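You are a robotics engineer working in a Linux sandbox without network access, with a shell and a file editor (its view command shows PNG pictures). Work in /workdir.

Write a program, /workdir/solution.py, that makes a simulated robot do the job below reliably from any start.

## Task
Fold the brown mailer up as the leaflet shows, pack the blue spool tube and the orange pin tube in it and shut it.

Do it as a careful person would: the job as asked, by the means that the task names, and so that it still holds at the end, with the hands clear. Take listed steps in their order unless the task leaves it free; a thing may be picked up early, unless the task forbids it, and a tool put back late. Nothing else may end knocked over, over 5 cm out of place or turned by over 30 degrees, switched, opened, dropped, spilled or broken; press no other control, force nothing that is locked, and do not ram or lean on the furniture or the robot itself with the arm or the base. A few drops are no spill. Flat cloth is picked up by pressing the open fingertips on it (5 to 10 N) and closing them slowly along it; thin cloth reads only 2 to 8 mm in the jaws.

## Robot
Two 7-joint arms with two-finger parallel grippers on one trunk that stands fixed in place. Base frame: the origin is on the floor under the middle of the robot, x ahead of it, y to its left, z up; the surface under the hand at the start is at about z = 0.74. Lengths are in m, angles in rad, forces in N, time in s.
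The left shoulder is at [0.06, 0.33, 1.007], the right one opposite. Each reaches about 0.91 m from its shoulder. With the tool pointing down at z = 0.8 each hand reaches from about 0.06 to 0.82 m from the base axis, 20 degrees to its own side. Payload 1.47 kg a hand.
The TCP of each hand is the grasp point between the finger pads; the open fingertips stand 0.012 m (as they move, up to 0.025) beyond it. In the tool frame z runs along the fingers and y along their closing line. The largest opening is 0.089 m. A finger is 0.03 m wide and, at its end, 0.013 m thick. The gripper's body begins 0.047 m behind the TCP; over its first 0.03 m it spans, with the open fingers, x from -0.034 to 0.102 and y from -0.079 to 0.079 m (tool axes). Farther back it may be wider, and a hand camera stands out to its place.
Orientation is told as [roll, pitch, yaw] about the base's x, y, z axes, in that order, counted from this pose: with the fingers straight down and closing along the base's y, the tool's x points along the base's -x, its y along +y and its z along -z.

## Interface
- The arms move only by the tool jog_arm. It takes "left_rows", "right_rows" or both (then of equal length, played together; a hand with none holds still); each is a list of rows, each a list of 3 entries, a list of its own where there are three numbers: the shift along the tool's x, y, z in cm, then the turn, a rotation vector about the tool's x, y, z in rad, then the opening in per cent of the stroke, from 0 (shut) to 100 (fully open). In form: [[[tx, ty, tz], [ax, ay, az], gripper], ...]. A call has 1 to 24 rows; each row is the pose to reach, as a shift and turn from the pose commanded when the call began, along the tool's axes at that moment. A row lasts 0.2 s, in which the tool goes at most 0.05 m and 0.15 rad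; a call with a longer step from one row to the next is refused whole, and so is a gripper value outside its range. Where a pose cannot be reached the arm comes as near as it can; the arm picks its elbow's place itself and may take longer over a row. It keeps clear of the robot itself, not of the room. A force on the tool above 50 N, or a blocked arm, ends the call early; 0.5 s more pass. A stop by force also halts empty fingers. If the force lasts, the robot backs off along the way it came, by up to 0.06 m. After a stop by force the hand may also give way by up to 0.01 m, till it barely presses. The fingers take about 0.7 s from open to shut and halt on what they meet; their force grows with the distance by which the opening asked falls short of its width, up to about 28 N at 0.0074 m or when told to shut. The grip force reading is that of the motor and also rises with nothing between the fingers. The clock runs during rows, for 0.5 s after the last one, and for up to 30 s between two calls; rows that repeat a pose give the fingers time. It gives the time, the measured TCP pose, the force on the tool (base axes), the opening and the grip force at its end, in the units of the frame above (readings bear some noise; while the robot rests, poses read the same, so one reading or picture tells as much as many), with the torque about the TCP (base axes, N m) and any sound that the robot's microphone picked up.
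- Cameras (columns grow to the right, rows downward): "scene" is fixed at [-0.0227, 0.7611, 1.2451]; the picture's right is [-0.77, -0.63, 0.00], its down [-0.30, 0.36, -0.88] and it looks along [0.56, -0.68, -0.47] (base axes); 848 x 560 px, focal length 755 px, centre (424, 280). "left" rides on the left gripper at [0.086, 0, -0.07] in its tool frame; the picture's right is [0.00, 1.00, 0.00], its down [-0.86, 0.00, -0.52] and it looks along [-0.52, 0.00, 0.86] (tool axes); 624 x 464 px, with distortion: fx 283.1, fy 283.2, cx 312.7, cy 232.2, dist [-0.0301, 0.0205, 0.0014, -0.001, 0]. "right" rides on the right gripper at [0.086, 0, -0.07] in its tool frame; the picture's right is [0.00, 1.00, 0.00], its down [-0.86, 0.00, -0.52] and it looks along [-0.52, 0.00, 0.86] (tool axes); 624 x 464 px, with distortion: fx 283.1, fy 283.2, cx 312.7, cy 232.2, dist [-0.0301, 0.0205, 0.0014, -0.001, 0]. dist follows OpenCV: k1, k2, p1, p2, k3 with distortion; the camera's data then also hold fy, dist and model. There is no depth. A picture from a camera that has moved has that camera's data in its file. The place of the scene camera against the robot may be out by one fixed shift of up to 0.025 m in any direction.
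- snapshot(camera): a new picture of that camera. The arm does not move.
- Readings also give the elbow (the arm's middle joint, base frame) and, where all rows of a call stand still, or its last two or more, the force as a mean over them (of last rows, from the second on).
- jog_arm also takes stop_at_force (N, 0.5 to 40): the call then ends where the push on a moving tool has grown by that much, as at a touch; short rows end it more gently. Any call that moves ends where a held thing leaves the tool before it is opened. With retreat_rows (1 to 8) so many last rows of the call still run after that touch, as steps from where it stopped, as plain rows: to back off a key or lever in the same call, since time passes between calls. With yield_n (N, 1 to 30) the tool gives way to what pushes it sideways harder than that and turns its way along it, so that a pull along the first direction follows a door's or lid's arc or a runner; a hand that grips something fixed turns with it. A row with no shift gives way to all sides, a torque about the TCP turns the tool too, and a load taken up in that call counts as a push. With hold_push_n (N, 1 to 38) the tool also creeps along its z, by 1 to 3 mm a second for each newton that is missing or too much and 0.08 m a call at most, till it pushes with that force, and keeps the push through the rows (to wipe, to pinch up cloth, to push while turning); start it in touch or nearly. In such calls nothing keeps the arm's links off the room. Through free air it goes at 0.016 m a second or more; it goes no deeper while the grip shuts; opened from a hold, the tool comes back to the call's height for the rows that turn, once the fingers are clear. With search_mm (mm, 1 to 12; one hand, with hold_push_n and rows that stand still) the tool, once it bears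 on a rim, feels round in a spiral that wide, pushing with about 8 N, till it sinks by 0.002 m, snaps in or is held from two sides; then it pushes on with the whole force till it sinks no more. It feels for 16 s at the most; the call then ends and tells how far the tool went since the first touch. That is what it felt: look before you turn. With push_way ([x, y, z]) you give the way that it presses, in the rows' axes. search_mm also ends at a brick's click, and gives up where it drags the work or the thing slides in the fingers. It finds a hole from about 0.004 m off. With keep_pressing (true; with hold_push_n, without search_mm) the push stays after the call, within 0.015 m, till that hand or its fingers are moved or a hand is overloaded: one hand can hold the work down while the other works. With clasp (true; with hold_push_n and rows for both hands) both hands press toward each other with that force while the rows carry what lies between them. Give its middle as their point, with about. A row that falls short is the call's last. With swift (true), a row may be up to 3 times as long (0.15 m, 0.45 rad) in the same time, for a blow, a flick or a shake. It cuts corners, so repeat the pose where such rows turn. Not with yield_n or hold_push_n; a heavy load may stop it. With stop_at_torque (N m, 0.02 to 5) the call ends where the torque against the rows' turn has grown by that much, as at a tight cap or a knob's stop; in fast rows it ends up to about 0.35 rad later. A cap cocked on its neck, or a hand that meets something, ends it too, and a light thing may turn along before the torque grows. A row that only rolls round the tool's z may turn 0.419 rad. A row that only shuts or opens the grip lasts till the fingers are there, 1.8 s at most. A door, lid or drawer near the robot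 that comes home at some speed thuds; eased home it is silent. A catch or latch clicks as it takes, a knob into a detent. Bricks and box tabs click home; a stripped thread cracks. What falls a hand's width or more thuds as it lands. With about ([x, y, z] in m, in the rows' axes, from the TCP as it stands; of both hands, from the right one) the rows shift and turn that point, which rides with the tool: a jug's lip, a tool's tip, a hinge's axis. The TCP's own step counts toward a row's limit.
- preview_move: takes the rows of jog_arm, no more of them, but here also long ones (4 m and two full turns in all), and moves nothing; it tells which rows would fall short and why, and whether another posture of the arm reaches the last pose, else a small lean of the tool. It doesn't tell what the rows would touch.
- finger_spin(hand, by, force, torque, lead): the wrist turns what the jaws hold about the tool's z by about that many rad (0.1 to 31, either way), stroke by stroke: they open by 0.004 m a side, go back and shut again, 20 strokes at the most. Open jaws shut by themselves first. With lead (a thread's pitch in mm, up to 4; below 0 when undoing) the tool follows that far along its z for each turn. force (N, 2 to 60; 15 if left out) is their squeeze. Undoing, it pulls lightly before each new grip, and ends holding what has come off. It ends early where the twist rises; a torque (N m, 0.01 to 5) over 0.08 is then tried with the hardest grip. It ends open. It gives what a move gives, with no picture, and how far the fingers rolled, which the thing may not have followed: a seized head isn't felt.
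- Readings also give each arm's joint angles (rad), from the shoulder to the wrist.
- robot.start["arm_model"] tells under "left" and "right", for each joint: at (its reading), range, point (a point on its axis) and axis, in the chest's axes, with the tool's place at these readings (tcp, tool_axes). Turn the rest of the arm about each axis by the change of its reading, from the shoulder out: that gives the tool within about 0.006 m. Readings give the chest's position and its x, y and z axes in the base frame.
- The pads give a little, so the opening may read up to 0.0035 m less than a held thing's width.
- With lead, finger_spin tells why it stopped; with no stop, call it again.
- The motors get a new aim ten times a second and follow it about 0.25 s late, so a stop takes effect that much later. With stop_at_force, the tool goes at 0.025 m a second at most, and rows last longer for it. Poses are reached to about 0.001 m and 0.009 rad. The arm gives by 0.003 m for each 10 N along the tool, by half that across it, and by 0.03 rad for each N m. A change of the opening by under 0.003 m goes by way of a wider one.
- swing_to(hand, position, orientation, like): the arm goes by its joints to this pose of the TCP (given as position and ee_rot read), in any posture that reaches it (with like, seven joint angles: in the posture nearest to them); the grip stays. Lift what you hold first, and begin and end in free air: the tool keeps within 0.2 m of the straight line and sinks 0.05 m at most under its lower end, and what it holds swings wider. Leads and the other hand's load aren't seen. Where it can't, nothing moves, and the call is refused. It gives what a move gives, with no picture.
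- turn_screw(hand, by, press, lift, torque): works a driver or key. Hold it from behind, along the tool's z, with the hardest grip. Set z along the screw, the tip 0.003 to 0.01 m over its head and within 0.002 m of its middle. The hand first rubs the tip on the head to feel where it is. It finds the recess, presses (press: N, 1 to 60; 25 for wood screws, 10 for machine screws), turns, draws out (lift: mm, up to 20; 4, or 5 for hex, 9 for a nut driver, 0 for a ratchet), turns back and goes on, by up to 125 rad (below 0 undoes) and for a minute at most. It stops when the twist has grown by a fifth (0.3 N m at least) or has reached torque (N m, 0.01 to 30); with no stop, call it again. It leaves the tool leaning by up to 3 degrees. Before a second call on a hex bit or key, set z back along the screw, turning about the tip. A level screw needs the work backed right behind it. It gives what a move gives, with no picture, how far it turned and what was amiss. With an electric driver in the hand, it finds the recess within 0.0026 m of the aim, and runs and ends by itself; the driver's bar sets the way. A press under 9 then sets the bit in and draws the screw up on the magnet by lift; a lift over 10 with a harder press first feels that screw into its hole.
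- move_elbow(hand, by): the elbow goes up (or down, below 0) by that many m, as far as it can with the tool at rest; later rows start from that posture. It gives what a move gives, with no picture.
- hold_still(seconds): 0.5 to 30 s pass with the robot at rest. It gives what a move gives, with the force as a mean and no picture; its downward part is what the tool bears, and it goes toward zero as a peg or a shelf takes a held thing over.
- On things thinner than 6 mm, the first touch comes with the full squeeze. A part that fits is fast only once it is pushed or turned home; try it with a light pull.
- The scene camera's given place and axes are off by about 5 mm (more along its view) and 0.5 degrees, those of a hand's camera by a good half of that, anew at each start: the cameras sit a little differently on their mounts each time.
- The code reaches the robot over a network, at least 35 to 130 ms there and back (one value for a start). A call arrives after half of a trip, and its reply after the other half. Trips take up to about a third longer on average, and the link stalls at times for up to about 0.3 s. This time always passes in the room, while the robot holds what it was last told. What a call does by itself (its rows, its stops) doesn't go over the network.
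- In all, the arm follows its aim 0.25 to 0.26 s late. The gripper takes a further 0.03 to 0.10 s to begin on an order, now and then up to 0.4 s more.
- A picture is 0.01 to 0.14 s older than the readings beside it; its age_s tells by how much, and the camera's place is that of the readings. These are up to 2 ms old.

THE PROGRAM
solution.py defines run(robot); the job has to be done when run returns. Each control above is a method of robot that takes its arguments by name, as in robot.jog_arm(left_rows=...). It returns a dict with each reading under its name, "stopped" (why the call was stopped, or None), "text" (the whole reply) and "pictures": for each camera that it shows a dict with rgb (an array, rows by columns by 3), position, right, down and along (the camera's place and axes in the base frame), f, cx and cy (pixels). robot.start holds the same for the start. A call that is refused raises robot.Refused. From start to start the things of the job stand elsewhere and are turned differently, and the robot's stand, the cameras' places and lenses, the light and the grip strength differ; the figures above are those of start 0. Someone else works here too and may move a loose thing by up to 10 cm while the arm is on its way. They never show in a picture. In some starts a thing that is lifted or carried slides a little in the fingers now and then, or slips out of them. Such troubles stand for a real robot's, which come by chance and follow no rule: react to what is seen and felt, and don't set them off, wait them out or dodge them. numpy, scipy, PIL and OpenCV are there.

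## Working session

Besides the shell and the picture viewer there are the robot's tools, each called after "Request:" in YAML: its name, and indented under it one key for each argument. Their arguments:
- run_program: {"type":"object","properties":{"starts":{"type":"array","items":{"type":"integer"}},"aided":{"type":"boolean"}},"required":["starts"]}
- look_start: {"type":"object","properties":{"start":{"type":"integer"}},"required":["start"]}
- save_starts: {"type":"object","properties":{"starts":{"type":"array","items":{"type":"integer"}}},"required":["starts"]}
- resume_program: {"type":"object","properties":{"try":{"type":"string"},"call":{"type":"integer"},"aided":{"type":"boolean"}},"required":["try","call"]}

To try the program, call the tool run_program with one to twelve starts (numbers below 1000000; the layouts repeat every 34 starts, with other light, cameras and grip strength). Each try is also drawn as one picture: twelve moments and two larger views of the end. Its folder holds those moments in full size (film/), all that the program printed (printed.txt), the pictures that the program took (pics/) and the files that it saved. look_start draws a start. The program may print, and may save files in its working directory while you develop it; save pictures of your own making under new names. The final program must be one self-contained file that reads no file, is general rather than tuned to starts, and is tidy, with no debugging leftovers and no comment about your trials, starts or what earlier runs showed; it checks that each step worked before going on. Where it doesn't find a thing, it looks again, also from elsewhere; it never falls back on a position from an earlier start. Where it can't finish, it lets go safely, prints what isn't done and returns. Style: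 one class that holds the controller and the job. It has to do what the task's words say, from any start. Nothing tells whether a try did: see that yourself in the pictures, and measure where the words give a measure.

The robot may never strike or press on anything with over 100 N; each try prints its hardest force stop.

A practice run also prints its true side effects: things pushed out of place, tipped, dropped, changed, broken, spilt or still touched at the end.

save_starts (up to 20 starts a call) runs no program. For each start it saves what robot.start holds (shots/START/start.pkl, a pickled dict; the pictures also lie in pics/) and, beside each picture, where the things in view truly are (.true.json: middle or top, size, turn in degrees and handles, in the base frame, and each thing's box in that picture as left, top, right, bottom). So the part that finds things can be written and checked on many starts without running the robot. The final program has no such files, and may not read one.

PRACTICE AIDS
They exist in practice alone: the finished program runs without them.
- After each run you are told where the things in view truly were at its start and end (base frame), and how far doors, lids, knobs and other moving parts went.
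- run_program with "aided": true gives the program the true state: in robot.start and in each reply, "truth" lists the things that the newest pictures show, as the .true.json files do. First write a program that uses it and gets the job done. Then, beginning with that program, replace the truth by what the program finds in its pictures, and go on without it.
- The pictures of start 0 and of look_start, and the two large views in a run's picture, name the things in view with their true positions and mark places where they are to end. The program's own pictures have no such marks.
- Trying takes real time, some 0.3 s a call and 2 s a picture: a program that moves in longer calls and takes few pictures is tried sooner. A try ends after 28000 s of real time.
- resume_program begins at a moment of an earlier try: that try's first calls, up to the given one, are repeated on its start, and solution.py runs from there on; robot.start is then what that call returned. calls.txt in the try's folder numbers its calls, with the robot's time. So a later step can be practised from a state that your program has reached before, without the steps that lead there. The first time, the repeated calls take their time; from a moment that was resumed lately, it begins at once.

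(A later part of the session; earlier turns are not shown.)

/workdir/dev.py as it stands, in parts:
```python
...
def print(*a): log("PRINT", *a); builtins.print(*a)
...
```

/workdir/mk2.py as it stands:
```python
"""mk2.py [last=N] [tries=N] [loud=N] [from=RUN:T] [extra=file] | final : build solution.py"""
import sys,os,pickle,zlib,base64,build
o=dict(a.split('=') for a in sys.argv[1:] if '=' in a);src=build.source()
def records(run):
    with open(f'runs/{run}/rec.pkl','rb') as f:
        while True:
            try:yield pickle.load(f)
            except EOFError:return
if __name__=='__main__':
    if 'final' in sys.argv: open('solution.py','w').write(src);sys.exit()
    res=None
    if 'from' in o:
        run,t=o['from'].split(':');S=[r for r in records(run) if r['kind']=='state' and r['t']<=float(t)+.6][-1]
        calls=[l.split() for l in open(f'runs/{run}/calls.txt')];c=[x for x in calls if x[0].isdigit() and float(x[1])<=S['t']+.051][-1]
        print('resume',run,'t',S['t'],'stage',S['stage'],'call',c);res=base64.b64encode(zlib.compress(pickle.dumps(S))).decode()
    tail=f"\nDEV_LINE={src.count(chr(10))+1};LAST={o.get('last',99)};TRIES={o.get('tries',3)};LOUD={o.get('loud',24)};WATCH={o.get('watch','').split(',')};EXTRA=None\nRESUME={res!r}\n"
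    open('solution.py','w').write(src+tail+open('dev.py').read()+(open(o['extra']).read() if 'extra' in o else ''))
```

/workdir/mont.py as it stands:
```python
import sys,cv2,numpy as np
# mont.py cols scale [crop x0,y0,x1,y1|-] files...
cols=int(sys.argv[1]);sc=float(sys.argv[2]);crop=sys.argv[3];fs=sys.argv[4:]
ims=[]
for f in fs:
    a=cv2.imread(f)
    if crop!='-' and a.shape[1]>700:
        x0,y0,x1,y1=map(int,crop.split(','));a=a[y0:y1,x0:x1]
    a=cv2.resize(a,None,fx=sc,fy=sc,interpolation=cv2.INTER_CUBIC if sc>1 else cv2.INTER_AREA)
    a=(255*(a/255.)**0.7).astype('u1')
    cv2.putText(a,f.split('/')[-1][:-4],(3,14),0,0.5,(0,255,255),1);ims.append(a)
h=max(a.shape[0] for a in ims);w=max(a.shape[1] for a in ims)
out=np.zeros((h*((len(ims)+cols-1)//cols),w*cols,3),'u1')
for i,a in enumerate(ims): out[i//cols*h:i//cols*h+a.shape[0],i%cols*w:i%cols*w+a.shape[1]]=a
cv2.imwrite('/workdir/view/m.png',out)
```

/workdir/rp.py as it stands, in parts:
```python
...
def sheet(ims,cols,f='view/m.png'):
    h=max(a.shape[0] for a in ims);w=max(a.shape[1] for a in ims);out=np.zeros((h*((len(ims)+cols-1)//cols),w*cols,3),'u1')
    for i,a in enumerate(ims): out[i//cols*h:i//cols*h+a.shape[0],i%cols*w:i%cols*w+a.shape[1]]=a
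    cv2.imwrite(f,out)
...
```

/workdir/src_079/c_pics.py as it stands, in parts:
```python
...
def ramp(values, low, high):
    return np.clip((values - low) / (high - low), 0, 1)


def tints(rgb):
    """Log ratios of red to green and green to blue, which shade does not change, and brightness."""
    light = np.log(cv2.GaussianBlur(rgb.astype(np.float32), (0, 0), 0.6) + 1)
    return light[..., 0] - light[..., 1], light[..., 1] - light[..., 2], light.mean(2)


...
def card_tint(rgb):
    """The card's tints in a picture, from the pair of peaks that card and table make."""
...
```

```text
truly, at the start (base frame, m): brown mailer middle [0.608, 0.113, 0.741], turned -74.0 degrees; blue spool tube middle [0.63, 0.321, 0.753], turned 95.0 degrees; brown mailer inside top [0.612, 0.115, 0.743], turned -74.0 degrees; orange pin tube middle [0.758, -0.18, 0.753], turned -105.0 degrees; brown mailer left front ear middle [0.502, 0.195, 0.741], turned to -0.0 degrees (shut 90.0, open 0.0); brown mailer left inner wall middle [0.558, 0.289, 0.741], turned to -0.0 degrees (shut 90.0, open 0.0); brown mailer left wall top middle [0.567, 0.259, 0.741], turned to -0.0 degrees (shut 90.0, open 0.0); brown mailer left outer wall middle [0.576, 0.227, 0.741], turned to -0.0 degrees (shut 90.0, open 0.0); brown mailer right front ear middle [0.561, -0.012, 0.741], turned to -0.0 degrees (shut 90.0, open 0.0); brown mailer front wall middle [0.531, 0.091, 0.741], turned to 0.0 degrees (shut 90.0, open 0.0); brown mailer left back ear middle [0.655, 0.239, 0.741], turned to 0.0 degrees (shut 90.0, open 0.0); brown mailer right inner wall middle [0.659, -0.062, 0.741], turned to -0.0 degrees (shut 90.0, open 0.0); brown mailer right wall top middle [0.65, -0.032, 0.741], turned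 to -0.0 degrees (shut 90.0, open 0.0); brown mailer right outer wall middle [0.641, 0.0, 0.741], turned to -0.0 degrees (shut 90.0, open 0.0)
truly, at the end (base frame, m): brown mailer middle [0.548, 0.019, 0.741], turned -89.0 degrees; brown mailer left wall top middle [0.547, 0.104, 0.8], turned to 90.3 degrees (shut 90.0, open 0.0); brown mailer right wall top middle [0.55, -0.066, 0.8], turned to 90.6 degrees (shut 90.0, open 0.0); brown mailer right lid wing middle [0.551, -0.057, 0.777], turned to 92.9 degrees (shut 90.0, open 0.0); brown mailer left outer wall middle [0.547, 0.107, 0.771], turned to 89.5 degrees (shut 90.0, open 0.0); brown mailer right outer wall middle [0.55, -0.07, 0.771], turned to 89.5 degrees (shut 90.0, open 0.0); brown mailer left inner wall middle [0.547, 0.1, 0.772], turned to 89.0 degrees (shut 90.0, open 0.0); brown mailer right inner wall middle [0.55, -0.063, 0.772], turned to 88.7 degrees (shut 90.0, open 0.0); brown mailer lid middle [0.549, 0.019, 0.798], turned to 91.3 degrees (shut 90.0, open 0.0); brown mailer back wall middle [0.599, 0.02, 0.771], turned to 91.3 degrees (shut 90.0, open 0.0); brown mailer front wall middle [0.496, 0.018, 0.771], turned to 88.1 degrees (shut 90.0, open 0.0)
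truly, parts that move: brown mailer left front ear turns from 90 (shut) to 0 (open) degrees: -0 at the start, -5 to 159 on the way, 89.4 at the end; brown mailer left inner wall turns from 90 (shut) to 0 (open) degrees: -0 at the start, -0 to 109.8 on the way, 89 at the end; brown mailer left wall top turns from 90 (shut) to 0 (open) degrees: -0 at the start, -0 to 97.6 on the way, 90.3 at the end; brown mailer left outer wall turns from 90 (shut) to 0 (open) degrees: -0 at the start, -0.1 to 90.4 on the way, 89.5 at the end; brown mailer right front ear turns from 90 (shut) to 0 (open) degrees: -0 at the start, -5 to 159.9 on the way, 89.4 at the end; brown mailer front wall turns from 90 (shut) to 0 (open) degrees: 0 at the start, 0 to 137.2 on the way, 88.1 at the end; brown mailer left back ear turns from 90 (shut) to 0 (open) degrees: 0 at the start, -30.1 to 147.3 on the way, 89.5 at the end; brown mailer right inner wall turns from 90 (shut) to 0 (open) degrees: -0 at the start, -0 to 109.9 on the way, 88.7 at the end
The mailer is folded, packed and shut.

start 245: the program ran to its end; ended at 756 s after 385 calls; force stops 0; side effects: none; picture: runs/080_start245/film.png
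truly, at the start (base frame, m): brown mailer middle [0.572, -0.056, 0.741], turned -115.0 degrees; blue spool tube middle [0.535, 0.307, 0.753], turned 25.0 degrees; brown mailer inside top [0.576, -0.058, 0.743], turned -115.0 degrees; orange pin tube middle [0.474, -0.337, 0.753], turned 138.0 degrees; brown mailer left inner wall middle [0.649, 0.11, 0.741], turned to -0.0 degrees (shut 90.0, open 0.0); brown mailer left front ear middle [0.545, 0.074, 0.741], turned to -0.0 degrees (shut 90.0, open 0.0); brown mailer left wall top middle [0.635, 0.081, 0.741], turned to -0.0 degrees (shut 90.0, open 0.0); brown mailer left outer wall middle [0.621, 0.051, 0.741], turned to -0.0 degrees (shut 90.0, open 0.0); brown mailer left back ear middle [0.689, 0.008, 0.741], turned to 0.0 degrees (shut 90.0, open 0.0); brown mailer front wall middle [0.499, -0.023, 0.741], turned to 0.0 degrees (shut 90.0, open 0.0); brown mailer right front ear middle [0.455, -0.121, 0.741], turned to -0.0 degrees (shut 90.0, open 0.0); brown mailer right inner wall middle [0.495, -0.222, 0.741], turned to -0.0 degrees (shut 90.0, open 0.0); brown mailer right wall top middle [0.509, -0.193, 0.741], turned to -0.0 degrees (shut 90.0, open 0.0); brown mailer right outer wall middle [0.523, -0.164, 0.741], turned to -0.0 degrees (shut 90.0, open 0.0); brown mailer right back ear middle [0.599, -0.187, 0.741], turned to 0.0 degrees (shut 90.0, open 0.0); brown mailer back wall middle [0.646, -0.09, 0.741], turned to -0.0 degrees (shut 90.0, open 0.0)
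truly, at the end (base frame, m): brown mailer middle [0.497, 0.024, 0.741], turned -89.0 degrees; brown mailer right wall top middle [0.499, -0.061, 0.8], turned to 90.0 degrees (shut 90.0, open 0.0); brown mailer left wall top middle [0.496, 0.109, 0.8], turned to 93.0 degrees (shut 90.0, open 0.0); brown mailer right lid wing middle [0.5, -0.052, 0.777], turned to 91.7 degrees (shut 90.0, open 0.0); brown mailer right outer wall middle [0.499, -0.065, 0.771], turned to 89.5 degrees (shut 90.0, open 0.0); brown mailer left lid wing middle [0.497, 0.1, 0.777], turned to 92.5 degrees (shut 90.0, open 0.0); brown mailer left outer wall middle [0.496, 0.112, 0.771], turned to 89.5 degrees (shut 90.0, open 0.0); brown mailer right inner wall middle [0.499, -0.058, 0.772], turned to 89.3 degrees (shut 90.0, open 0.0); brown mailer left inner wall middle [0.496, 0.105, 0.771], turned to 86.3 degrees (shut 90.0, open 0.0); brown mailer lid middle [0.498, 0.024, 0.798], turned to 91.4 degrees (shut 90.0, open 0.0); brown mailer back wall middle [0.548, 0.025, 0.771], turned to 91.3 degrees (shut 90.0, open 0.0); brown mailer front wall middle [0.445, 0.023, 0.771], turned to 89.0 degrees (shut 90.0, open 0.0); brown mailer tuck flap middle [0.448, 0.023, 0.77], turned to 88.2 degrees (shut 90.0, open 0.0)
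truly, parts that move: brown mailer left inner wall turns from 90 (shut) to 0 (open) degrees: -0 at the start, -0 to 108.5 on the way, 86.3 at the end; brown mailer left front ear turns from 90 (shut) to 0 (open) degrees: -0 at the start, -6.2 to 161.4 on the way, 89.4 at the end; brown mailer left wall top turns from 90 (shut) to 0 (open) degrees: -0 at the start, -0 to 99.2 on the way, 93 at the end; brown mailer left outer wall turns from 90 (shut) to 0 (open) degrees: -0 at the start, -0 to 90.5 on the way, 89.5 at the end; brown mailer left back ear turns from 90 (shut) to 0 (open) degrees: 0 at the start, -32.4 to 149.5 on the way, 89.4 at the end; brown mailer front wall turns from 90 (shut) to 0 (open) degrees: 0 at the start, 0 to 137.8 on the way, 89 at the end; brown mailer right front ear turns from 90 (shut) to 0 (open) degrees: -0 at the start, -6.2 to 158.4 on the way, 89.5 at the end; brown mailer right inner wall turns from 90 (shut) to 0 (open) degrees: -0 at the start, -0 to 109.7 on the way, 89.3 at the end
The mailer is folded, packed and shut.

start 246: the program ran to its end; ended at 820 s after 455 calls; force stops 0; side effects: none; picture: runs/080_start246/film.png
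truly, at the start (base frame, m): brown mailer middle [0.561, -0.095, 0.741], turned 25.0 degrees; blue spool tube middle [0.448, 0.246, 0.753], turned -50.0 degrees; brown mailer inside top [0.559, -0.091, 0.743], turned 25.0 degrees; orange pin tube middle [0.449, -0.422, 0.753], turned 174.0 degrees; brown mailer left front ear middle [0.497, -0.212, 0.741], turned to -0.0 degrees (shut 90.0, open 0.0); brown mailer left wall top middle [0.424, -0.158, 0.741], turned to -0.0 degrees (shut 90.0, open 0.0); brown mailer left outer wall middle [0.454, -0.144, 0.741], turned to -0.0 degrees (shut 90.0, open 0.0); brown mailer left inner wall middle [0.395, -0.171, 0.741], turned to -0.0 degrees (shut 90.0, open 0.0); brown mailer front wall middle [0.595, -0.168, 0.741], turned to 0.0 degrees (shut 90.0, open 0.0); brown mailer left back ear middle [0.43, -0.067, 0.741], turned to 0.0 degrees (shut 90.0, open 0.0); brown mailer tuck flap middle [0.462, 0.12, 0.741], turned to -0.0 degrees (shut 90.0, open 0.0); brown mailer left lid wing middle [0.404, 0.01, 0.741], turned to 0.0 degrees (shut 90.0, open 0.0); brown mailer right front ear middle [0.692, -0.122, 0.741], turned to -0.0 degrees (shut 90.0, open 0.0); brown mailer back wall middle [0.527, -0.021, 0.741], turned to -0.0 degrees (shut 90.0, open 0.0); brown mailer lid middle [0.494, 0.051, 0.741], turned to -0.0 degrees (shut 90.0, open 0.0); brown mailer right outer wall middle [0.668, -0.045, 0.741], turned to -0.0 degrees (shut 90.0, open 0.0)
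truly, at the end (base frame, m): brown mailer middle [0.493, 0.023, 0.741], turned -89.0 degrees; brown mailer right wall top middle [0.494, -0.062, 0.8], turned to 93.2 degrees (shut 90.0, open 0.0); brown mailer left wall top middle [0.492, 0.108, 0.8], turned to 92.0 degrees (shut 90.0, open 0.0); brown mailer right lid wing middle [0.495, -0.053, 0.777], turned to 92.5 degrees (shut 90.0, open 0.0); brown mailer right outer wall middle [0.495, -0.066, 0.771], turned to 89.5 degrees (shut 90.0, open 0.0); brown mailer left outer wall middle [0.492, 0.111, 0.771], turned to 89.5 degrees (shut 90.0, open 0.0); brown mailer right inner wall middle [0.494, -0.059, 0.771], turned to 86.1 degrees (shut 90.0, open 0.0); brown mailer left inner wall middle [0.492, 0.104, 0.772], turned to 87.3 degrees (shut 90.0, open 0.0); brown mailer lid middle [0.494, 0.023, 0.798], turned to 91.4 degrees (shut 90.0, open 0.0); brown mailer back wall middle [0.544, 0.023, 0.771], turned to 91.3 degrees (shut 90.0, open 0.0); brown mailer front wall middle [0.441, 0.022, 0.771], turned to 89.1 degrees (shut 90.0, open 0.0); leaflet middle [0.883, -0.086, 0.873], turned -81.0 degrees
truly, parts that move: brown mailer left front ear turns from 90 (shut) to 0 (open) degrees: -0 at the start, -6 to 158 on the way, 89.4 at the end; brown mailer left wall top turns from 90 (shut) to 0 (open) degrees: -0 at the start, -0 to 99.2 on the way, 92 at the end; brown mailer left outer wall turns from 90 (shut) to 0 (open) degrees: -0 at the start, -0 to 90.4 on the way, 89.5 at the end; brown mailer left inner wall turns from 90 (shut) to 0 (open) degrees: -0 at the start, -0 to 109.9 on the way, 87.3 at the end; brown mailer front wall turns from 90 (shut) to 0 (open) degrees: 0 at the start, -0.1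 to 137.7 on the way, 89.1 at the end; brown mailer left back ear turns from 90 (shut) to 0 (open) degrees: 0 at the start, -33.8 to 149.9 on the way, 89.4 at the end; brown mailer tuck flap turns from 90 (shut) to 0 (open) degrees: -0 at the start, -0 to 115 on the way, 88.2 at the end; brown mailer left lid wing turns from 90 (shut) to 0 (open) degrees: 0 at the start, 0 to 160 on the way, 93.4 at the end
The mailer is folded, packed and shut.

start 247: the program ran to its end; ended at 312 s after 146 calls; force stops 0; side effects: none; picture: runs/080_start247/film.png
truly, at the start (base frame, m): brown mailer middle [0.602, -0.084, 0.741], turned -53.0 degrees; blue spool tube middle [0.602, 0.279, 0.753], turned 77.0 degrees; brown mailer inside top [0.605, -0.082, 0.743], turned -53.0 degrees; orange pin tube middle [0.768, -0.426, 0.753], turned 138.0 degrees; brown mailer left inner wall middle [0.491, 0.061, 0.741], turned to -0.0 degrees (shut 90.0, open 0.0); brown mailer left wall top middle [0.511, 0.036, 0.741], turned to -0.0 degrees (shut 90.0, open 0.0); brown mailer left front ear middle [0.473, -0.047, 0.741], turned to -0.0 degrees (shut 90.0, open 0.0); brown mailer left outer wall middle [0.53, 0.01, 0.741], turned to -0.0 degrees (shut 90.0, open 0.0); brown mailer left back ear middle [0.6, 0.049, 0.741], turned to 0.0 degrees (shut 90.0, open 0.0); brown mailer front wall middle [0.537, -0.133, 0.741], turned to 0.0 degrees (shut 90.0, open 0.0); brown mailer left lid wing middle [0.67, 0.091, 0.741], turned to 0.0 degrees (shut 90.0, open 0.0)
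truly, at the end (base frame, m): brown mailer middle [0.482, 0.033, 0.741], turned -87.0 degrees; blue spool tube middle [0.712, 0.281, 0.753], turned 180.0 degrees; brown mailer inside top [0.486, 0.033, 0.743], turned -87.0 degrees; orange pin tube middle [0.725, -0.409, 0.753], turned 180.0 degrees; brown mailer right lid wing middle [0.555, -0.061, 0.849], turned to 0.4 degrees (shut 90.0, open 0.0); brown mailer tuck flap middle [0.558, 0.037, 0.924], turned to -0.8 degrees (shut 90.0, open 0.0); brown mailer right front ear middle [0.432, -0.078, 0.769], turned to -0.8 degrees (shut 90.0, open 0.0); brown mailer lid middle [0.55, 0.037, 0.849], turned to 5.2 degrees (shut 90.0, open 0.0); brown mailer front wall middle [0.426, 0.029, 0.77], turned to 81.1 degrees (shut 90.0, open 0.0); brown mailer left lid wing middle [0.529, 0.128, 0.851], turned to 43.9 degrees (shut 90.0, open 0.0); brown mailer right outer wall middle [0.489, -0.085, 0.742], turned to 0.1 degrees (shut 90.0, open 0.0); brown mailer right back ear middle [0.55, -0.07, 0.768], turned to -12.5 degrees (shut 90.0, open 0.0); brown mailer back wall middle [0.539, 0.036, 0.771], turned to 78.9 degrees (shut 90.0, open 0.0); brown mailer right wall top middle [0.491, -0.118, 0.742], turned to -0.3 degrees (shut 90.0, open 0.0); brown mailer right inner wall middle [0.493, -0.15, 0.742], turned to 0.2 degrees (shut 90.0, open 0.0); brown mailer left front ear middle [0.419, 0.137, 0.769], turned to -0.9 degrees (shut 90.0, open 0.0)
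truly, parts that move: brown mailer left inner wall turns from 90 (shut) to 0 (open) degrees: -0 at the start, -0.1 to -0 on the way, -0.1 at the end; brown mailer left wall top turns from 90 (shut) to 0 (open) degrees: -0 at the start, -0 to 0.9 on the way, 0.9 at the end; brown mailer left front ear turns from 90 (shut) to 0 (open) degrees: -0 at the start, -5.2 to 0.1 on the way, -0.9 at the end; brown mailer left outer wall turns from 90 (shut) to 0 (open) degrees: -0 at the start, -0.1 to 0.3 on the way, 0.1 at the end; brown mailer left back ear turns from 90 (shut) to 0 (open) degrees: 0 at the start, -28.8 to 141.6 on the way, 83.2 at the end; brown mailer front wall turns from 90 (shut) to 0 (open) degrees: 0 at the start, 0 to 137.3 on the way, 81.1 at the end; brown mailer left lid wing turns from 90 (shut) to 0 (open) degrees: 0 at the start, 0 to 96.1 on the way, 43.9 at the end; brown mailer back wall turns from 90 (shut) to 0 (open) degrees: -0 at the start, -0 to 148.6 on the way, 78.9 at the end
Stopped: the mailer is not to be seen. Not done: lock the left wall, lock the right wall, pack the blue spool tube, pack the orange pin tube, fold the right wing, fold the left wing and the flap, shut the lid.

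start 248: the program ran to its end; ended at 779 s after 392 calls; force stops 0; side effects: none; picture: runs/080_start248/film.png
truly, at the start (base frame, m): brown mailer middle [0.656, 0.181, 0.741], turned 157.0 degrees; blue spool tube middle [0.612, 0.512, 0.753], turned 26.0 degrees; brown mailer inside top [0.654, 0.177, 0.743], turned 157.0 degrees; orange pin tube middle [0.542, -0.298, 0.753], turned -39.0 degrees; brown mailer right front ear middle [0.588, 0.296, 0.741], turned to -0.0 degrees (shut 90.0, open 0.0); brown mailer right inner wall middle [0.487, 0.252, 0.741], turned to -0.0 degrees (shut 90.0, open 0.0); brown mailer right wall top middle [0.517, 0.239, 0.741], turned to -0.0 degrees (shut 90.0, open 0.0); brown mailer right outer wall middle [0.547, 0.227, 0.741], turned to -0.0 degrees (shut 90.0, open 0.0); brown mailer tuck flap middle [0.564, -0.037, 0.741], turned to -0.0 degrees (shut 90.0, open 0.0); brown mailer front wall middle [0.687, 0.255, 0.741], turned to 0.0 degrees (shut 90.0, open 0.0); brown mailer right back ear middle [0.526, 0.149, 0.741], turned to 0.0 degrees (shut 90.0, open 0.0); brown mailer right lid wing middle [0.503, 0.071, 0.741], turned to 0.0 degrees (shut 90.0, open 0.0); brown mailer lid middle [0.594, 0.033, 0.741], turned to -0.0 degrees (shut 90.0, open 0.0); brown mailer left lid wing middle [0.684, -0.005, 0.741], turned to 0.0 degrees (shut 90.0, open 0.0); brown mailer back wall middle [0.624, 0.106, 0.741], turned to -0.0 degrees (shut 90.0, open 0.0); brown mailer left front ear middle [0.786, 0.213, 0.741], turned to -0.0 degrees (shut 90.0, open 0.0)
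truly, at the end (base frame, m): brown mailer middle [0.552, 0.023, 0.741], turned -89.0 degrees; brown mailer right wall top middle [0.553, -0.063, 0.801], turned to 87.3 degrees (shut 90.0, open 0.0); brown mailer left wall top middle [0.55, 0.108, 0.8], turned to 92.2 degrees (shut 90.0, open 0.0); brown mailer right lid wing middle [0.554, -0.053, 0.777], turned to 92.9 degrees (shut 90.0, open 0.0); brown mailer right outer wall middle [0.553, -0.066, 0.771], turned to 89.5 degrees (shut 90.0, open 0.0); brown mailer right inner wall middle [0.553, -0.059, 0.772], turned to 92.0 degrees (shut 90.0, open 0.0); brown mailer left outer wall middle [0.55, 0.111, 0.771], turned to 89.5 degrees (shut 90.0, open 0.0); brown mailer left inner wall middle [0.55, 0.104, 0.771], turned to 87.1 degrees (shut 90.0, open 0.0); brown mailer lid middle [0.552, 0.023, 0.798], turned to 91.3 degrees (shut 90.0, open 0.0); brown mailer back wall middle [0.603, 0.023, 0.771], turned to 91.3 degrees (shut 90.0, open 0.0); brown mailer front wall middle [0.5, 0.022, 0.771], turned to 89.0 degrees (shut 90.0, open 0.0)
truly, parts that move: brown mailer right front ear turns from 90 (shut) to 0 (open) degrees: -0 at the start, -5.9 to 156.5 on the way, 89.5 at the end; brown mailer right inner wall turns from 90 (shut) to 0 (open) degrees: -0 at the start, -0 to 109.6 on the way, 92 at the end; brown mailer right wall top turns from 90 (shut) to 0 (open) degrees: -0 at the start, -0.3 to 98.8 on the way, 87.3 at the end; brown mailer right outer wall turns from 90 (shut) to 0 (open) degrees: -0 at the start, -0.3 to 90.4 on the way, 89.5 at the end; brown mailer tuck flap turns from 90 (shut) to 0 (open) degrees: -0 at the start, -0 to 117.4 on the way, 88.2 at the end; brown mailer front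 wall turns from 90 (shut) to 0 (open) degrees: 0 at the start, -0.2 to 137.7 on the way, 89 at the end; brown mailer right back ear turns from 90 (shut) to 0 (open) degrees: 0 at the start, -32.4 to 160.3 on the way, 89.4 at the end; brown mailer right lid wing turns from 90 (shut) to 0 (open) degrees: 0 at the start, -0.1 to 158.6 on the way, 92.9 at the end
The mailer is folded, packed and shut.

start 249: the program ran to its end; ended at 787 s after 411 calls; force stops 1, the hardest at 50 N; side effects: none; picture: runs/080_start249/film.png
truly, at the start (base frame, m): brown mailer middle [0.57, -0.183, 0.741], turned -107.0 degrees; blue spool tube middle [0.511, 0.041, 0.753], turned 95.0 degrees; brown mailer inside top [0.574, -0.184, 0.743], turned -107.0 degrees; orange pin tube middle [0.619, -0.406, 0.753], turned 29.0 degrees; brown mailer right inner wall middle [0.516, -0.357, 0.741], turned to -0.0 degrees (shut 90.0, open 0.0); brown mailer left front ear middle [0.526, -0.056, 0.741], turned to -0.0 degrees (shut 90.0, open 0.0); brown mailer right wall top middle [0.526, -0.327, 0.741], turned to -0.0 degrees (shut 90.0, open 0.0); brown mailer right outer wall middle [0.535, -0.295, 0.741], turned to -0.0 degrees (shut 90.0, open 0.0); brown mailer left inner wall middle [0.624, -0.008, 0.741], turned to -0.0 degrees (shut 90.0, open 0.0); brown mailer left wall top middle [0.615, -0.038, 0.741], turned to -0.0 degrees (shut 90.0, open 0.0); brown mailer right front ear middle [0.462, -0.262, 0.741], turned to -0.0 degrees (shut 90.0, open 0.0); brown mailer left outer wall middle [0.605, -0.07, 0.741], turned to -0.0 degrees (shut 90.0, open 0.0); brown mailer right back ear middle [0.614, -0.309, 0.741], turned to 0.0 degrees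 (shut 90.0, open 0.0); brown mailer front wall middle [0.493, -0.159, 0.741], turned to 0.0 degrees (shut 90.0, open 0.0); brown mailer left back ear middle [0.678, -0.103, 0.741], turned to 0.0 degrees (shut 90.0, open 0.0); brown mailer right lid wing middle [0.695, -0.324, 0.741], turned to 0.0 degrees (shut 90.0, open 0.0)
truly, at the end (base frame, m): brown mailer middle [0.497, 0.021, 0.741], turned -90.0 degrees; brown mailer right wall top middle [0.497, -0.065, 0.8], turned to 93.2 degrees (shut 90.0, open 0.0); brown mailer left wall top middle [0.496, 0.106, 0.8], turned to 92.9 degrees (shut 90.0, open 0.0); brown mailer right lid wing middle [0.498, -0.056, 0.777], turned to 91.4 degrees (shut 90.0, open 0.0); brown mailer right outer wall middle [0.497, -0.068, 0.771], turned to 89.5 degrees (shut 90.0, open 0.0); brown mailer left lid wing middle [0.497, 0.097, 0.777], turned to 91.4 degrees (shut 90.0, open 0.0); brown mailer right inner wall middle [0.497, -0.061, 0.771], turned to 86.1 degrees (shut 90.0, open 0.0); brown mailer left outer wall middle [0.496, 0.109, 0.771], turned to 89.5 degrees (shut 90.0, open 0.0); brown mailer left inner wall middle [0.496, 0.102, 0.771], turned to 86.4 degrees (shut 90.0, open 0.0); brown mailer lid middle [0.497, 0.021, 0.798], turned to 91.4 degrees (shut 90.0, open 0.0); brown mailer back wall middle [0.548, 0.021, 0.771], turned to 91.3 degrees (shut 90.0, open 0.0); brown mailer front wall middle [0.445, 0.02, 0.771], turned to 89.0 degrees (shut 90.0, open 0.0); brown mailer tuck flap middle [0.448, 0.02, 0.77], turned to 88.2 degrees (shut 90.0, open 0.0)
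truly, parts that move: brown mailer right inner wall turns from 90 (shut) to 0 (open) degrees: -0 at the start, -0 to 109.3 on the way, 86.1 at the end; brown mailer left front ear turns from 90 (shut) to 0 (open) degrees: -0 at the start, -4 to 158.9 on the way, 89.4 at the end; brown mailer right wall top turns from 90 (shut) to 0 (open) degrees: -0 at the start, -0.4 to 99.2 on the way, 93.2 at the end; brown mailer right outer wall turns from 90 (shut) to 0 (open) degrees: -0 at the start, -0.1 to 90.5 on the way, 89.5 at the end; brown mailer left inner wall turns from 90 (shut) to 0 (open) degrees: -0 at the start, -0 to 105.9 on the way, 86.4 at the end; brown mailer left wall top turns from 90 (shut) to 0 (open) degrees: -0 at the start, -0.3 to 98.6 on the way, 92.9 at the end; brown mailer right front ear turns from 90 (shut) to 0 (open) degrees: -0 at the start, -4 to 160.8 on the way, 89.4 at the end; brown mailer left outer wall turns from 90 (shut) to 0 (open) degrees: -0 at the start, -0.1 to 90.4 on the way, 89.5 at the end
The mailer is folded, packed and shut.
```

```bash
cd /workdir; ls runs/080_start247 runs/080_start247/pics | head -120 | tr '\n' ' '; echo; sed -n '95,150p' runs/080_start247/calls.txt | cut -c1-150; grep -n -i "stop" runs/080_start249/calls.txt | cut -c1-200
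```

```text
runs/080_start247: calls.txt film film.png pics printed.txt solution.py  runs/080_start247/pics: 000_left.json 000_left.png 000_right.json 000_right.png 000_scene.json 000_scene.png 004_left.json 004_left.png 005_right.json 005_right.png 006_scene.json 006_scene.png 010_left.json 010_left.png 011_right.json 011_right.png 012_scene.json 012_scene.png 016_left.json 016_left.png 018_left.json 018_left.png 031_left.json 031_left.png 034_right.json 034_right.png 036_right.json 036_right.png 049_right.json 049_right.png 058_left.json 058_left.png 059_right.json 059_right.png 060_scene.json 060_scene.png 069_left.json 069_left.png 070_right.json 070_right.png 071_scene.json 071_scene.png 075_left.json 075_left.png 076_right.json 076_right.png 077_scene.json 077_scene.png 097_right.json 097_right.png 098_scene.json 098_scene.png 111_right.json 111_right.png 112_scene.json 112_scene.png 133_left.json 133_left.png 134_right.json 134_right.png 135_scene.json 135_scene.png 142_left.json 142_left.png 143_scene.json 143_scene.png 145_left.json 145_left.png 146_scene.json 146_scene.png 154_left.json 154_left.png 155_scene.json 155_scene.png 157_left.json 157_left.png 158_scene.json 158_scene.png 166_left.json 166_left.png 167_scene.json 167_scene.png 169_left.json 169_left.png 170_scene.json 170_scene.png 
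95 180.6 s jog_arm
96 182.2 s jog_arm
97 183.6 s jog_arm
98 185.1 s jog_arm
99 186.5 s jog_arm
100 190.0 s jog_arm
101 192.2 s jog_arm
102 194.9 s jog_arm
103 203.5 s hold_still
104 205.8 s jog_arm
105 207.9 s jog_arm
106 210.9 s swing_to
107 215.4 s swing_to
108 215.5 s snapshot
109 215.8 s snapshot
110 216.0 s snapshot
111 225.5 s swing_to
112 227.8 s jog_arm
113 229.6 s jog_arm
114 230.8 s jog_arm
115 231.8 s swing_to
116 231.9 s snapshot
117 232.1 s snapshot
118 235.4 s swing_to
119 235.5 s snapshot
120 235.7 s snapshot
121 240.9 s swing_to
122 243.6 s jog_arm
123 249.1 s jog_arm
124 250.9 s jog_arm
125 254.2 s jog_arm
126 258.8 s swing_to
127 259.0 s snapshot
128 259.2 s snapshot
129 268.0 s swing_to
130 268.2 s snapshot
131 268.4 s snapshot
132 273.8 s swing_to
133 275.6 s jog_arm
134 278.9 s jog_arm
135 284.5 s hold_still
136 287.0 s jog_arm
137 288.6 s swing_to
138 288.7 s snapshot
139 288.9 s snapshot
140 297.5 s swing_to
141 297.6 s snapshot
142 297.8 s snapshot
143 308.1 s jog_arm
144 308.9 s jog_arm
145 311.4 s jog_arm
146 312.4 s jog_arm
```

View /workdir/runs/080_start247/film.png

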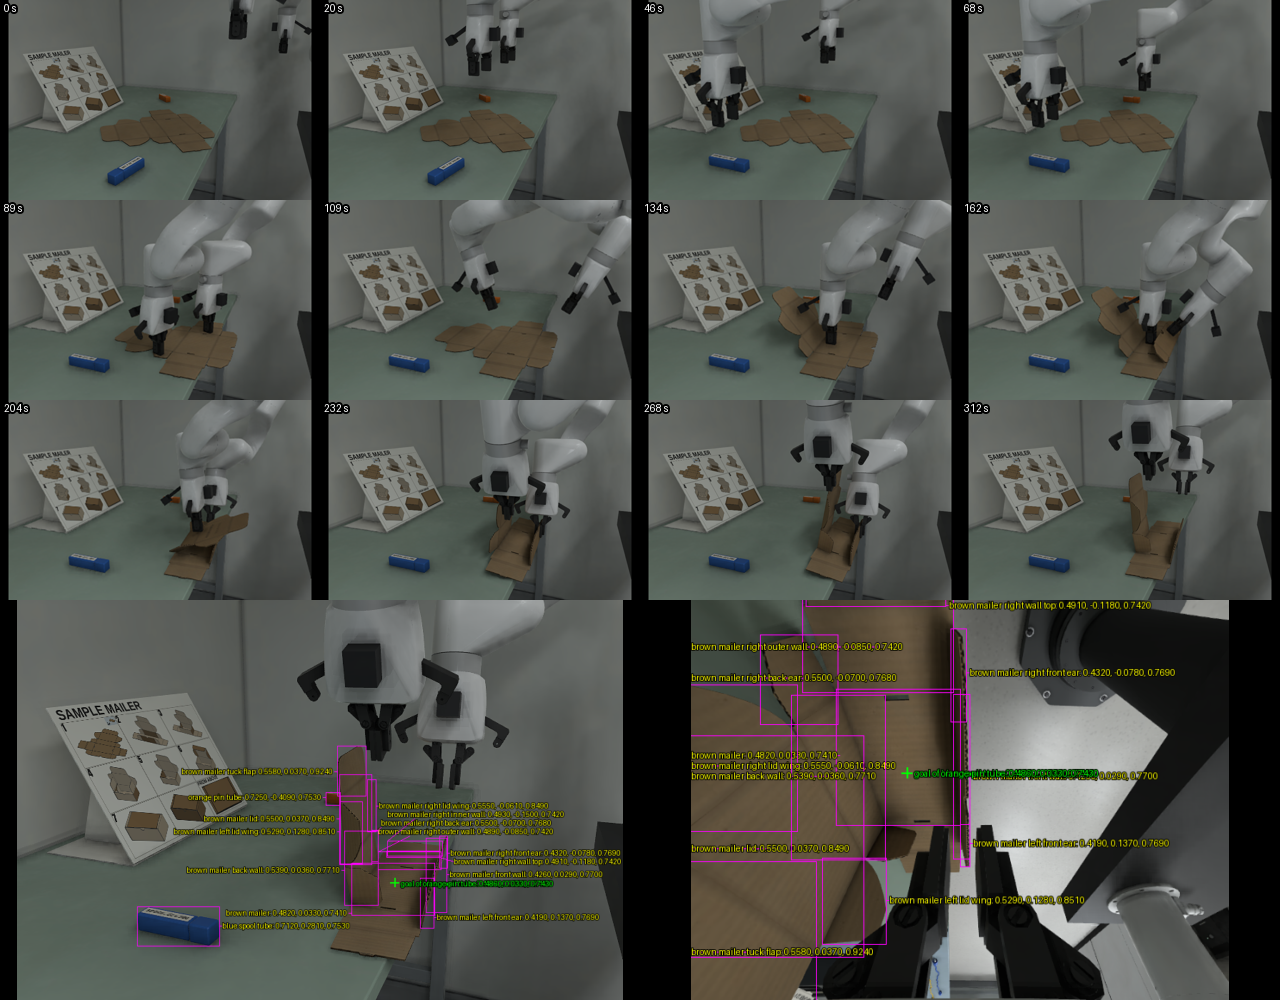

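```bash
cd /workdir; P=runs/080_start247/pics; python3 mont.py 4 0.5 - $P/133_left.png $P/142_left.png $P/145_left.png $P/154_left.png $P/157_left.png $P/166_left.png $P/169_left.png $P/134_right.png; cat $P/142_left.json | head -c 700; echo; cat rp.py; cat dev.py | head -120
```

```text
{"position": [0.4743, 0.1481, 0.9971], "right": [-0.9994, -0.036, 0.0027], "down": [-0.0349, 0.9802, 0.1949], "along": [-0.0097, 0.1947, -0.9808], "f": 283.1, "cx": 312.7, "cy": 232.2, "fy": 283.2, "dist": [-0.0301, 0.0205, 0.0014, -0.001, 0], "model": "radial", "age_s": 0.102}
"""offline replay of recorded views with the current source"""
import sys,glob,build,pickle,time
exec(build.source())
from mk2 import records
np.set_printoptions(precision=1,suppress=True,linewidth=200)
SHORT=dict(zip(MODEL.names[1:],"fw bw lid tuck lfe lbe lw lo lt li rfe rbe rw ro rt ri".split()))
f1=lambda v:'('+' '.join(f'{x:.1f}' for x in v)+')'
class Run:
    def __init__(s,run):
        s.run=run;s.R=list(records(run));s.V=[r for r in s.R if r['kind']=='view'];s.T=[r for r in s.R if r['kind']=='track'];s.S=[r for r in s.R if r['kind']=='state'];s.pics={}
        s.files=sorted(glob.glob(f'runs/{run}/pics/*.png'),key=lambda f:int(f.split('/')[-1].split('_')[0]))
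        s.job=MailerJob(SimpleNamespace(start=s.V[0]['reading']))
    def rgb(s,key):
        while key not in s.pics:
            f=s.files.pop(0);s.pics[int(cv2.imread(f).astype(np.int64).sum())]=f
        return cv2.imread(s.pics[key])[...,::-1]
    def view(s,r):
        if not isinstance(r,dict):r=[v for v in s.V if v['key']==r][0]
        s.job.reading=r['reading'];s.job.aimed=dict(r['aimed']);s.job.tint=s.job.tint or dict(s.V[-1]['tint'])
        v=s.job.view(r['camera'],dict(r['meta'],rgb=s.rgb(r['key'])));v.rec=r;return v
    def at(s,t):
        s.job.__dict__.update([r for r in s.S if r['t']<=t][-1]['d']);return s.job
def overlay(v,state,sc=1,reach=3):
    im=np.exp(v.light)[...,None]*np.exp(np.stack([-(v.yellow+.3),0*v.red,v.red+.17],-1))
    im=(255*np.clip(im/190,0,1)**.8*(.6+.4*v.free[...,None])).astype('u1');im=cv2.resize(im,None,fx=sc,fy=sc,interpolation=cv2.INTER_CUBIC)
    m=match_edges(v,panel_frames(state),reach)
    for p,n,o,q,ol,g in zip(m.pixels,m.normal,m.offset,m.quality,m.outline,m.grain):
        good=q>.25 and abs(o)<1.2+1.2/g
        cv2.circle(im,tuple(((p+.5)*sc*16-8).astype(int).tolist()),20,((0,255,0) if ol else (255,255,0)) if good else ((0,0,255) if ol else (255,0,255)),-1,cv2.LINE_AA,4)
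    return im
def sheet(ims,cols,f='view/m.png'):
    h=max(a.shape[0] for a in ims);w=max(a.shape[1] for a in ims);out=np.zeros((h*((len(ims)+cols-1)//cols),w*cols,3),'u1')
    for i,a in enumerate(ims): out[i//cols*h:i//cols*h+a.shape[0],i%cols*w:i%cols*w+a.shape[1]]=a
    cv2.imwrite(f,out)
def folds(est,true): return ' '.join(f"{SHORT[n]}={a:.0f}"+(f"/{b:.0f}" if abs(a-b)>2.5 else '?' if np.isnan(b) else '') for n,a,b in zip(MODEL.names[1:],est[3:],true[3:]) if abs(a-b)>2.5 or not(abs(a)<2.5 or abs(a-90)<2.5))


# ---------------------------------------------------------------- development wrapper
import pickle, time, traceback, sys, copy, builtins
np.set_printoptions(precision=1, suppress=True, linewidth=220)
_log = open("log.txt", "w"); _rec = open("rec.pkl", "wb")
def log(*a): _log.write(" ".join(str(x) for x in a) + "\n"); _log.flush()
def rec(kind, **d): pickle.dump(dict(kind=kind, **d), _rec); _rec.flush()
def print(*a): log("PRINT", *a); builtins.print(*a)
LONG = {"front": "front wall", "back": "back wall", "lid": "lid", "flap": "tuck flap"}
for _s in HANDS:
    LONG.update({f"{_s} {a}": f"{_s} {b}" for a, b in (("front ear", "front ear"), ("back ear", "back ear"), ("wing", "lid wing"), ("outer", "outer wall"), ("top", "wall top"), ("inner", "inner wall"))})
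SHORT = dict(zip(MODEL.names[1:], "fw bw lid tuck lfe lbe lw lo lt li rfe rbe rw ro rt ri".split()))
def f1(v): return "(" + " ".join(f"{x:.1f}" for x in v) + ")"
def f0(v): return "(" + " ".join(f"{x:.0f}" for x in v) + ")"
def where():
    f = sys._getframe(); n = []
    while f:
        if f.f_lineno < DEV_LINE and "solution" in f.f_code.co_filename + "solution" and f.f_globals.get("DEV_LINE") and f.f_code.co_name not in ("jog", "move", "swing", "reach", "<lambda>", "<listcomp>", "wait", "_move", "ease", "_ease", "bring", "bear_down"):
            n.append(f"{f.f_code.co_name}:{f.f_lineno}")
        f = f.f_back
    return (n + ["?"])[0]
class Spy:
    def __init__(s, robot): s.r = robot; s.start = robot.start; s.Refused = robot.Refused; s.t = robot.start["t"]; s.T = {}; s.seen = {}; s.truth(robot.start)
    def truth(s, r):
        t = r.get("truth") or []
        if isinstance(t, dict): t = t.get("things", [])
        for x in t: s.T[x["name"]] = x; s.seen[x["name"]] = s.t
    def __getattr__(s, name):
        def call(**kw):
            try: r = getattr(s.r, name)(**kw)
            except s.Refused as e: log("  REFUSED", name, where(), str(e)[:200]); raise
            s.t = r.get("t", s.t)
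            if name == "snapshot": s.truth(r); return r
            if name == "preview_move": return r
            F = {h: TO_ROOM @ r[h + "_wrist_force"] for h in HANDS}
            extra = [l[:150] for l in r["text"].split("\n") if l and not l.startswith(("t:", "left_", "right_", "chest", "left joints", "right joints", "hardest", "stops so"))]
            rec("call", name=name, at=where(), kw=kw, r={k: v for k, v in r.items() if k not in ("pictures", "truth", "arm_model")}, side=s.job.side, state=s.job.state.copy())
            if extra or r["stopped"] or max(np.linalg.norm(f) for f in F.values()) > LOUD:
                log(f"   {s.t:.0f} {where()}", *(f"{h[0]}F{f0(F[h])} g{1000*r[h+'_finger_gap']:.1f}" for h in HANDS), r["stopped"] or "", *extra)
            return r
        return call
KEEP = "state".split()
class Dev(MailerJob):
    stage = 0; last = None
    def dump(s): rec("state", t=s.robot.t, stage=s.stage, d={k: copy.deepcopy(v) for k, v in s.__dict__.items() if k not in ("robot", "reading", "last", "stage")})
    def true_state(s):
        T = s.robot.T; out = np.full(len(s.state), np.nan); new = lambda n: n in T and s.robot.t - s.robot.seen[n] < 1.5
        if new("brown mailer"): m = T["brown mailer"]; out[:3] = *to_room(m["centre"])[:2], (m["yaw"] + 270) % 360 - 180
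        for i, n in enumerate(MODEL.names[1:]):
            if new("brown mailer " + LONG[n]): out[3 + i] = T["brown mailer " + LONG[n]]["now"]
        return out
    def report(s, tag):
        t = s.true_state(); d = s.state - t; d[2] = wrap(d[2]); tilt = s.robot.T.get("brown mailer", {}).get("tilt")
        log(f"  {tag} {s.robot.t:.0f} {f1(s.state[:3])} err{f1(d[:3])}" + (f" tilt{tilt}" if tilt else ""), f"sh{s.last.share:.2f}" if s.last else "",
            *(f"{SHORT[n]}={a:.0f}" + (f"/{b:.0f}" if abs(a - b) > 2.5 else "?" if np.isnan(b) and s.robot.T else "") for n, a, b in zip(MODEL.names[1:], s.state[3:], t[3:])
              if abs(a - b) > 2.5 or not (abs(a) < 2.5 or abs(a - 90) < 2.5)))
        rec("truth", t=s.robot.t, est=s.state.copy(), true=t)
    def fit(s, *a, **k): s.last = MailerJob.fit(s, *a, **k); return s.last
    def view(s, camera, picture=None):
        picture = picture or s.robot.snapshot(camera=camera)["pictures"][camera]
        rec("view", t=s.robot.t, camera=camera, at=where(), meta={k: v for k, v in picture.items() if k != "rgb"}, key=int(picture["rgb"].astype(np.int64).sum()),
            reading={k: v for k, v in s.reading.items() if k not in ("pictures", "truth", "arm_model", "text")}, aimed=dict(s.aimed), mounts=s.mounts.copy(), tint=dict(s.tint),
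            true=s.true_state(), things={k: v for k, v in s.robot.T.items() if "tube" in k})
        v = MailerJob.view(s, camera, picture); v.key = int(picture["rgb"].astype(np.int64).sum()); return v
    def track(s, views, guesses=({},), calibrate=False, **k):
        rec("track", t=s.robot.t, keys=[v.key for v in views], guesses=guesses, state=s.state.copy(), side=s.side, mounts=s.mounts.copy(), true=s.true_state(), calibrate=calibrate)
        try: return MailerJob.track(s, views, guesses, calibrate, **k)
        except Setback: log("  TRACK FAILED"); raise
        finally: s.report("track")
    def tube_in(s, views, tube, perched=False):
        rec("tube", t=s.robot.t, keys=[v.key for v in views], name=tube.name, perched=perched, state=s.state.copy(), mounts=s.mounts.copy(), true=s.robot.T.get(tube.name))
        p = MailerJob.tube_in(s, views, tube, perched); t = s.robot.T.get(tube.name)
        true = np.r_[to_room(t["centre"])[:2], t["yaw"] + 90, to_room(t["centre"])[2] - 13, 0] if t else np.full(5, np.nan)
        d = None if p is None else p - true
        if d is not None: d[2] = wrap(d[2], 180)
        log(f"  tube {tube.name[:4]} {s.robot.t:.0f}", "".join(v.camera[0] for v in views), f0(true) if p is None else f0(p), "NONE" if p is None else "err" + f1(d), f"tilt{t['tilt']}" if t and t.get("tilt") else "")
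        return p
    def achieve(s, what, done, step, check, tries=3):
        def step2():
            s.dump(); log(f"> {getattr(step, '__qualname__', '').replace('MailerJob.', '').replace('.<locals>.step', '')} {s.side[0]} {s.robot.t:.0f}")
            try: step()
            except Setback as e: log("  SETBACK", str(e)[:150]); raise
        def check2(): check(); s.dump()
        return MailerJob.achieve(s, what, done, step2, check2, min(tries, TRIES) if tries <= 3 else tries)
    def move(s, *a, **k):
        MailerJob.move(s, *a, **k); w = where()
        if w.split(":")[0] in WATCH and s.robot.T:
            for c in ("scene", s.helper): s.robot.snapshot(camera=c)
            t = s.true_state(); d = t[:3] - s.state[:3]; g = lambda n: t[s.panel(n) + 2]
            names = ("lid", "flap", "left wing", "right wing") if s.stage > 6 else ("outer", "top", "inner", "back", "front")
            log(f"  watch {s.robot.t:.0f} {w} d{f0(d)}", f0([g(n) for n in names]), *(f"F{f0(turn_z(-s.state[2]) @ s.force(h))}" for h in (s.worker, s.helper)), f"g{s.gap(s.worker):.1f}")
    def map_table(s, *a):
        s.report("survey"); MailerJob.map_table(s, *a); log("  edge", s.edge, "sides", s.sides, "home", s.home, "mounts", *map(f1, s.mounts))
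    def stages(s):
        def wrapped(i, name, stage):
            def go():
                s.stage = i; s.dump(); log(f"== {i} {name} t={s.robot.t:.0f} real={time.time() - T0:.0f}"); stage()
            return name, go
        return [wrapped(i, *x) for i, x in enumerate(MailerJob.stages(s))][s.stage:LAST + 1]
T0 = time.time()
def run(robot):
    spy = Spy(robot); job = spy.job = Dev(spy)
    if RESUME:
        import zlib, base64
        d = pickle.loads(zlib.decompress(base64.b64decode(RESUME))); job.__dict__.update(d["d"]); job.stage = d["stage"]
    try:
        EXTRA(job) if EXTRA else job.run()
    except Exception:
        log(traceback.format_exc()); builtins.print("CRASH", traceback.format_exc()[-300:])
    job.dump(); log(f"== end t={spy.t:.0f} real={time.time() - T0:.0f}")
```

View /workdir/view/m.png

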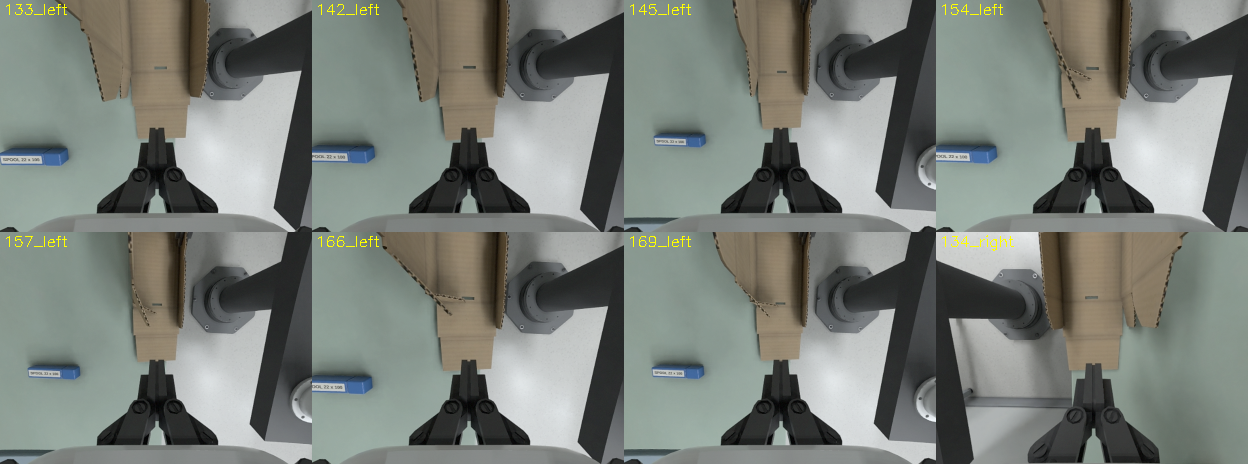

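```bash
cd /workdir; cat > t42.py <<'E'
from rp import *
import json
P='runs/080_start247/pics/'
def load(n):
    m=json.load(open(P+n+'.json'));m['rgb']=cv2.imread(P+n+'.png')[...,::-1];return m
tint={}
for c,n in (('left','004_left'),('right','005_right'),('scene','006_scene')):
    tint[c]=card_tint(load(n)['rgb']);print(c,tint[c])
ims=[]
for n in ('143_scene','146_scene','142_left'):
    rgb=load(n)['rgb'];c=n.split('_')[1];print(n,card_tint(rgb))
    red,yellow,light=tints(rgb);red=red-tint[c][0]
    card=ramp(red,-.24,-.04)*ramp(red,.3,.18)
    a=np.clip(rgb[...,::-1]*(1.8 if c=='scene' else 1),0,255).astype('u1');b=np.repeat((255*card).astype('u1')[...,None],3,2)
    if c=='scene':a,b=a[150:560,300:760],b[150:560,300:760]
    else:a,b=a[:410,80:540],b[:410,80:540]
    ims+=[a,b]
sheet([ims[i] for i in (0,2,4,1,3,5)],3)
E
python3 t42.py
```

```text
left (np.float64(0.135), np.float64(0.275))
right (np.float64(0.155), np.float64(0.28500000000000003))
scene (np.float64(0.155), np.float64(0.275))
143_scene (np.float64(0.165), np.float64(0.28500000000000003))
146_scene (np.float64(0.155), np.float64(0.275))
142_left (np.float64(0.145), np.float64(0.275))
```

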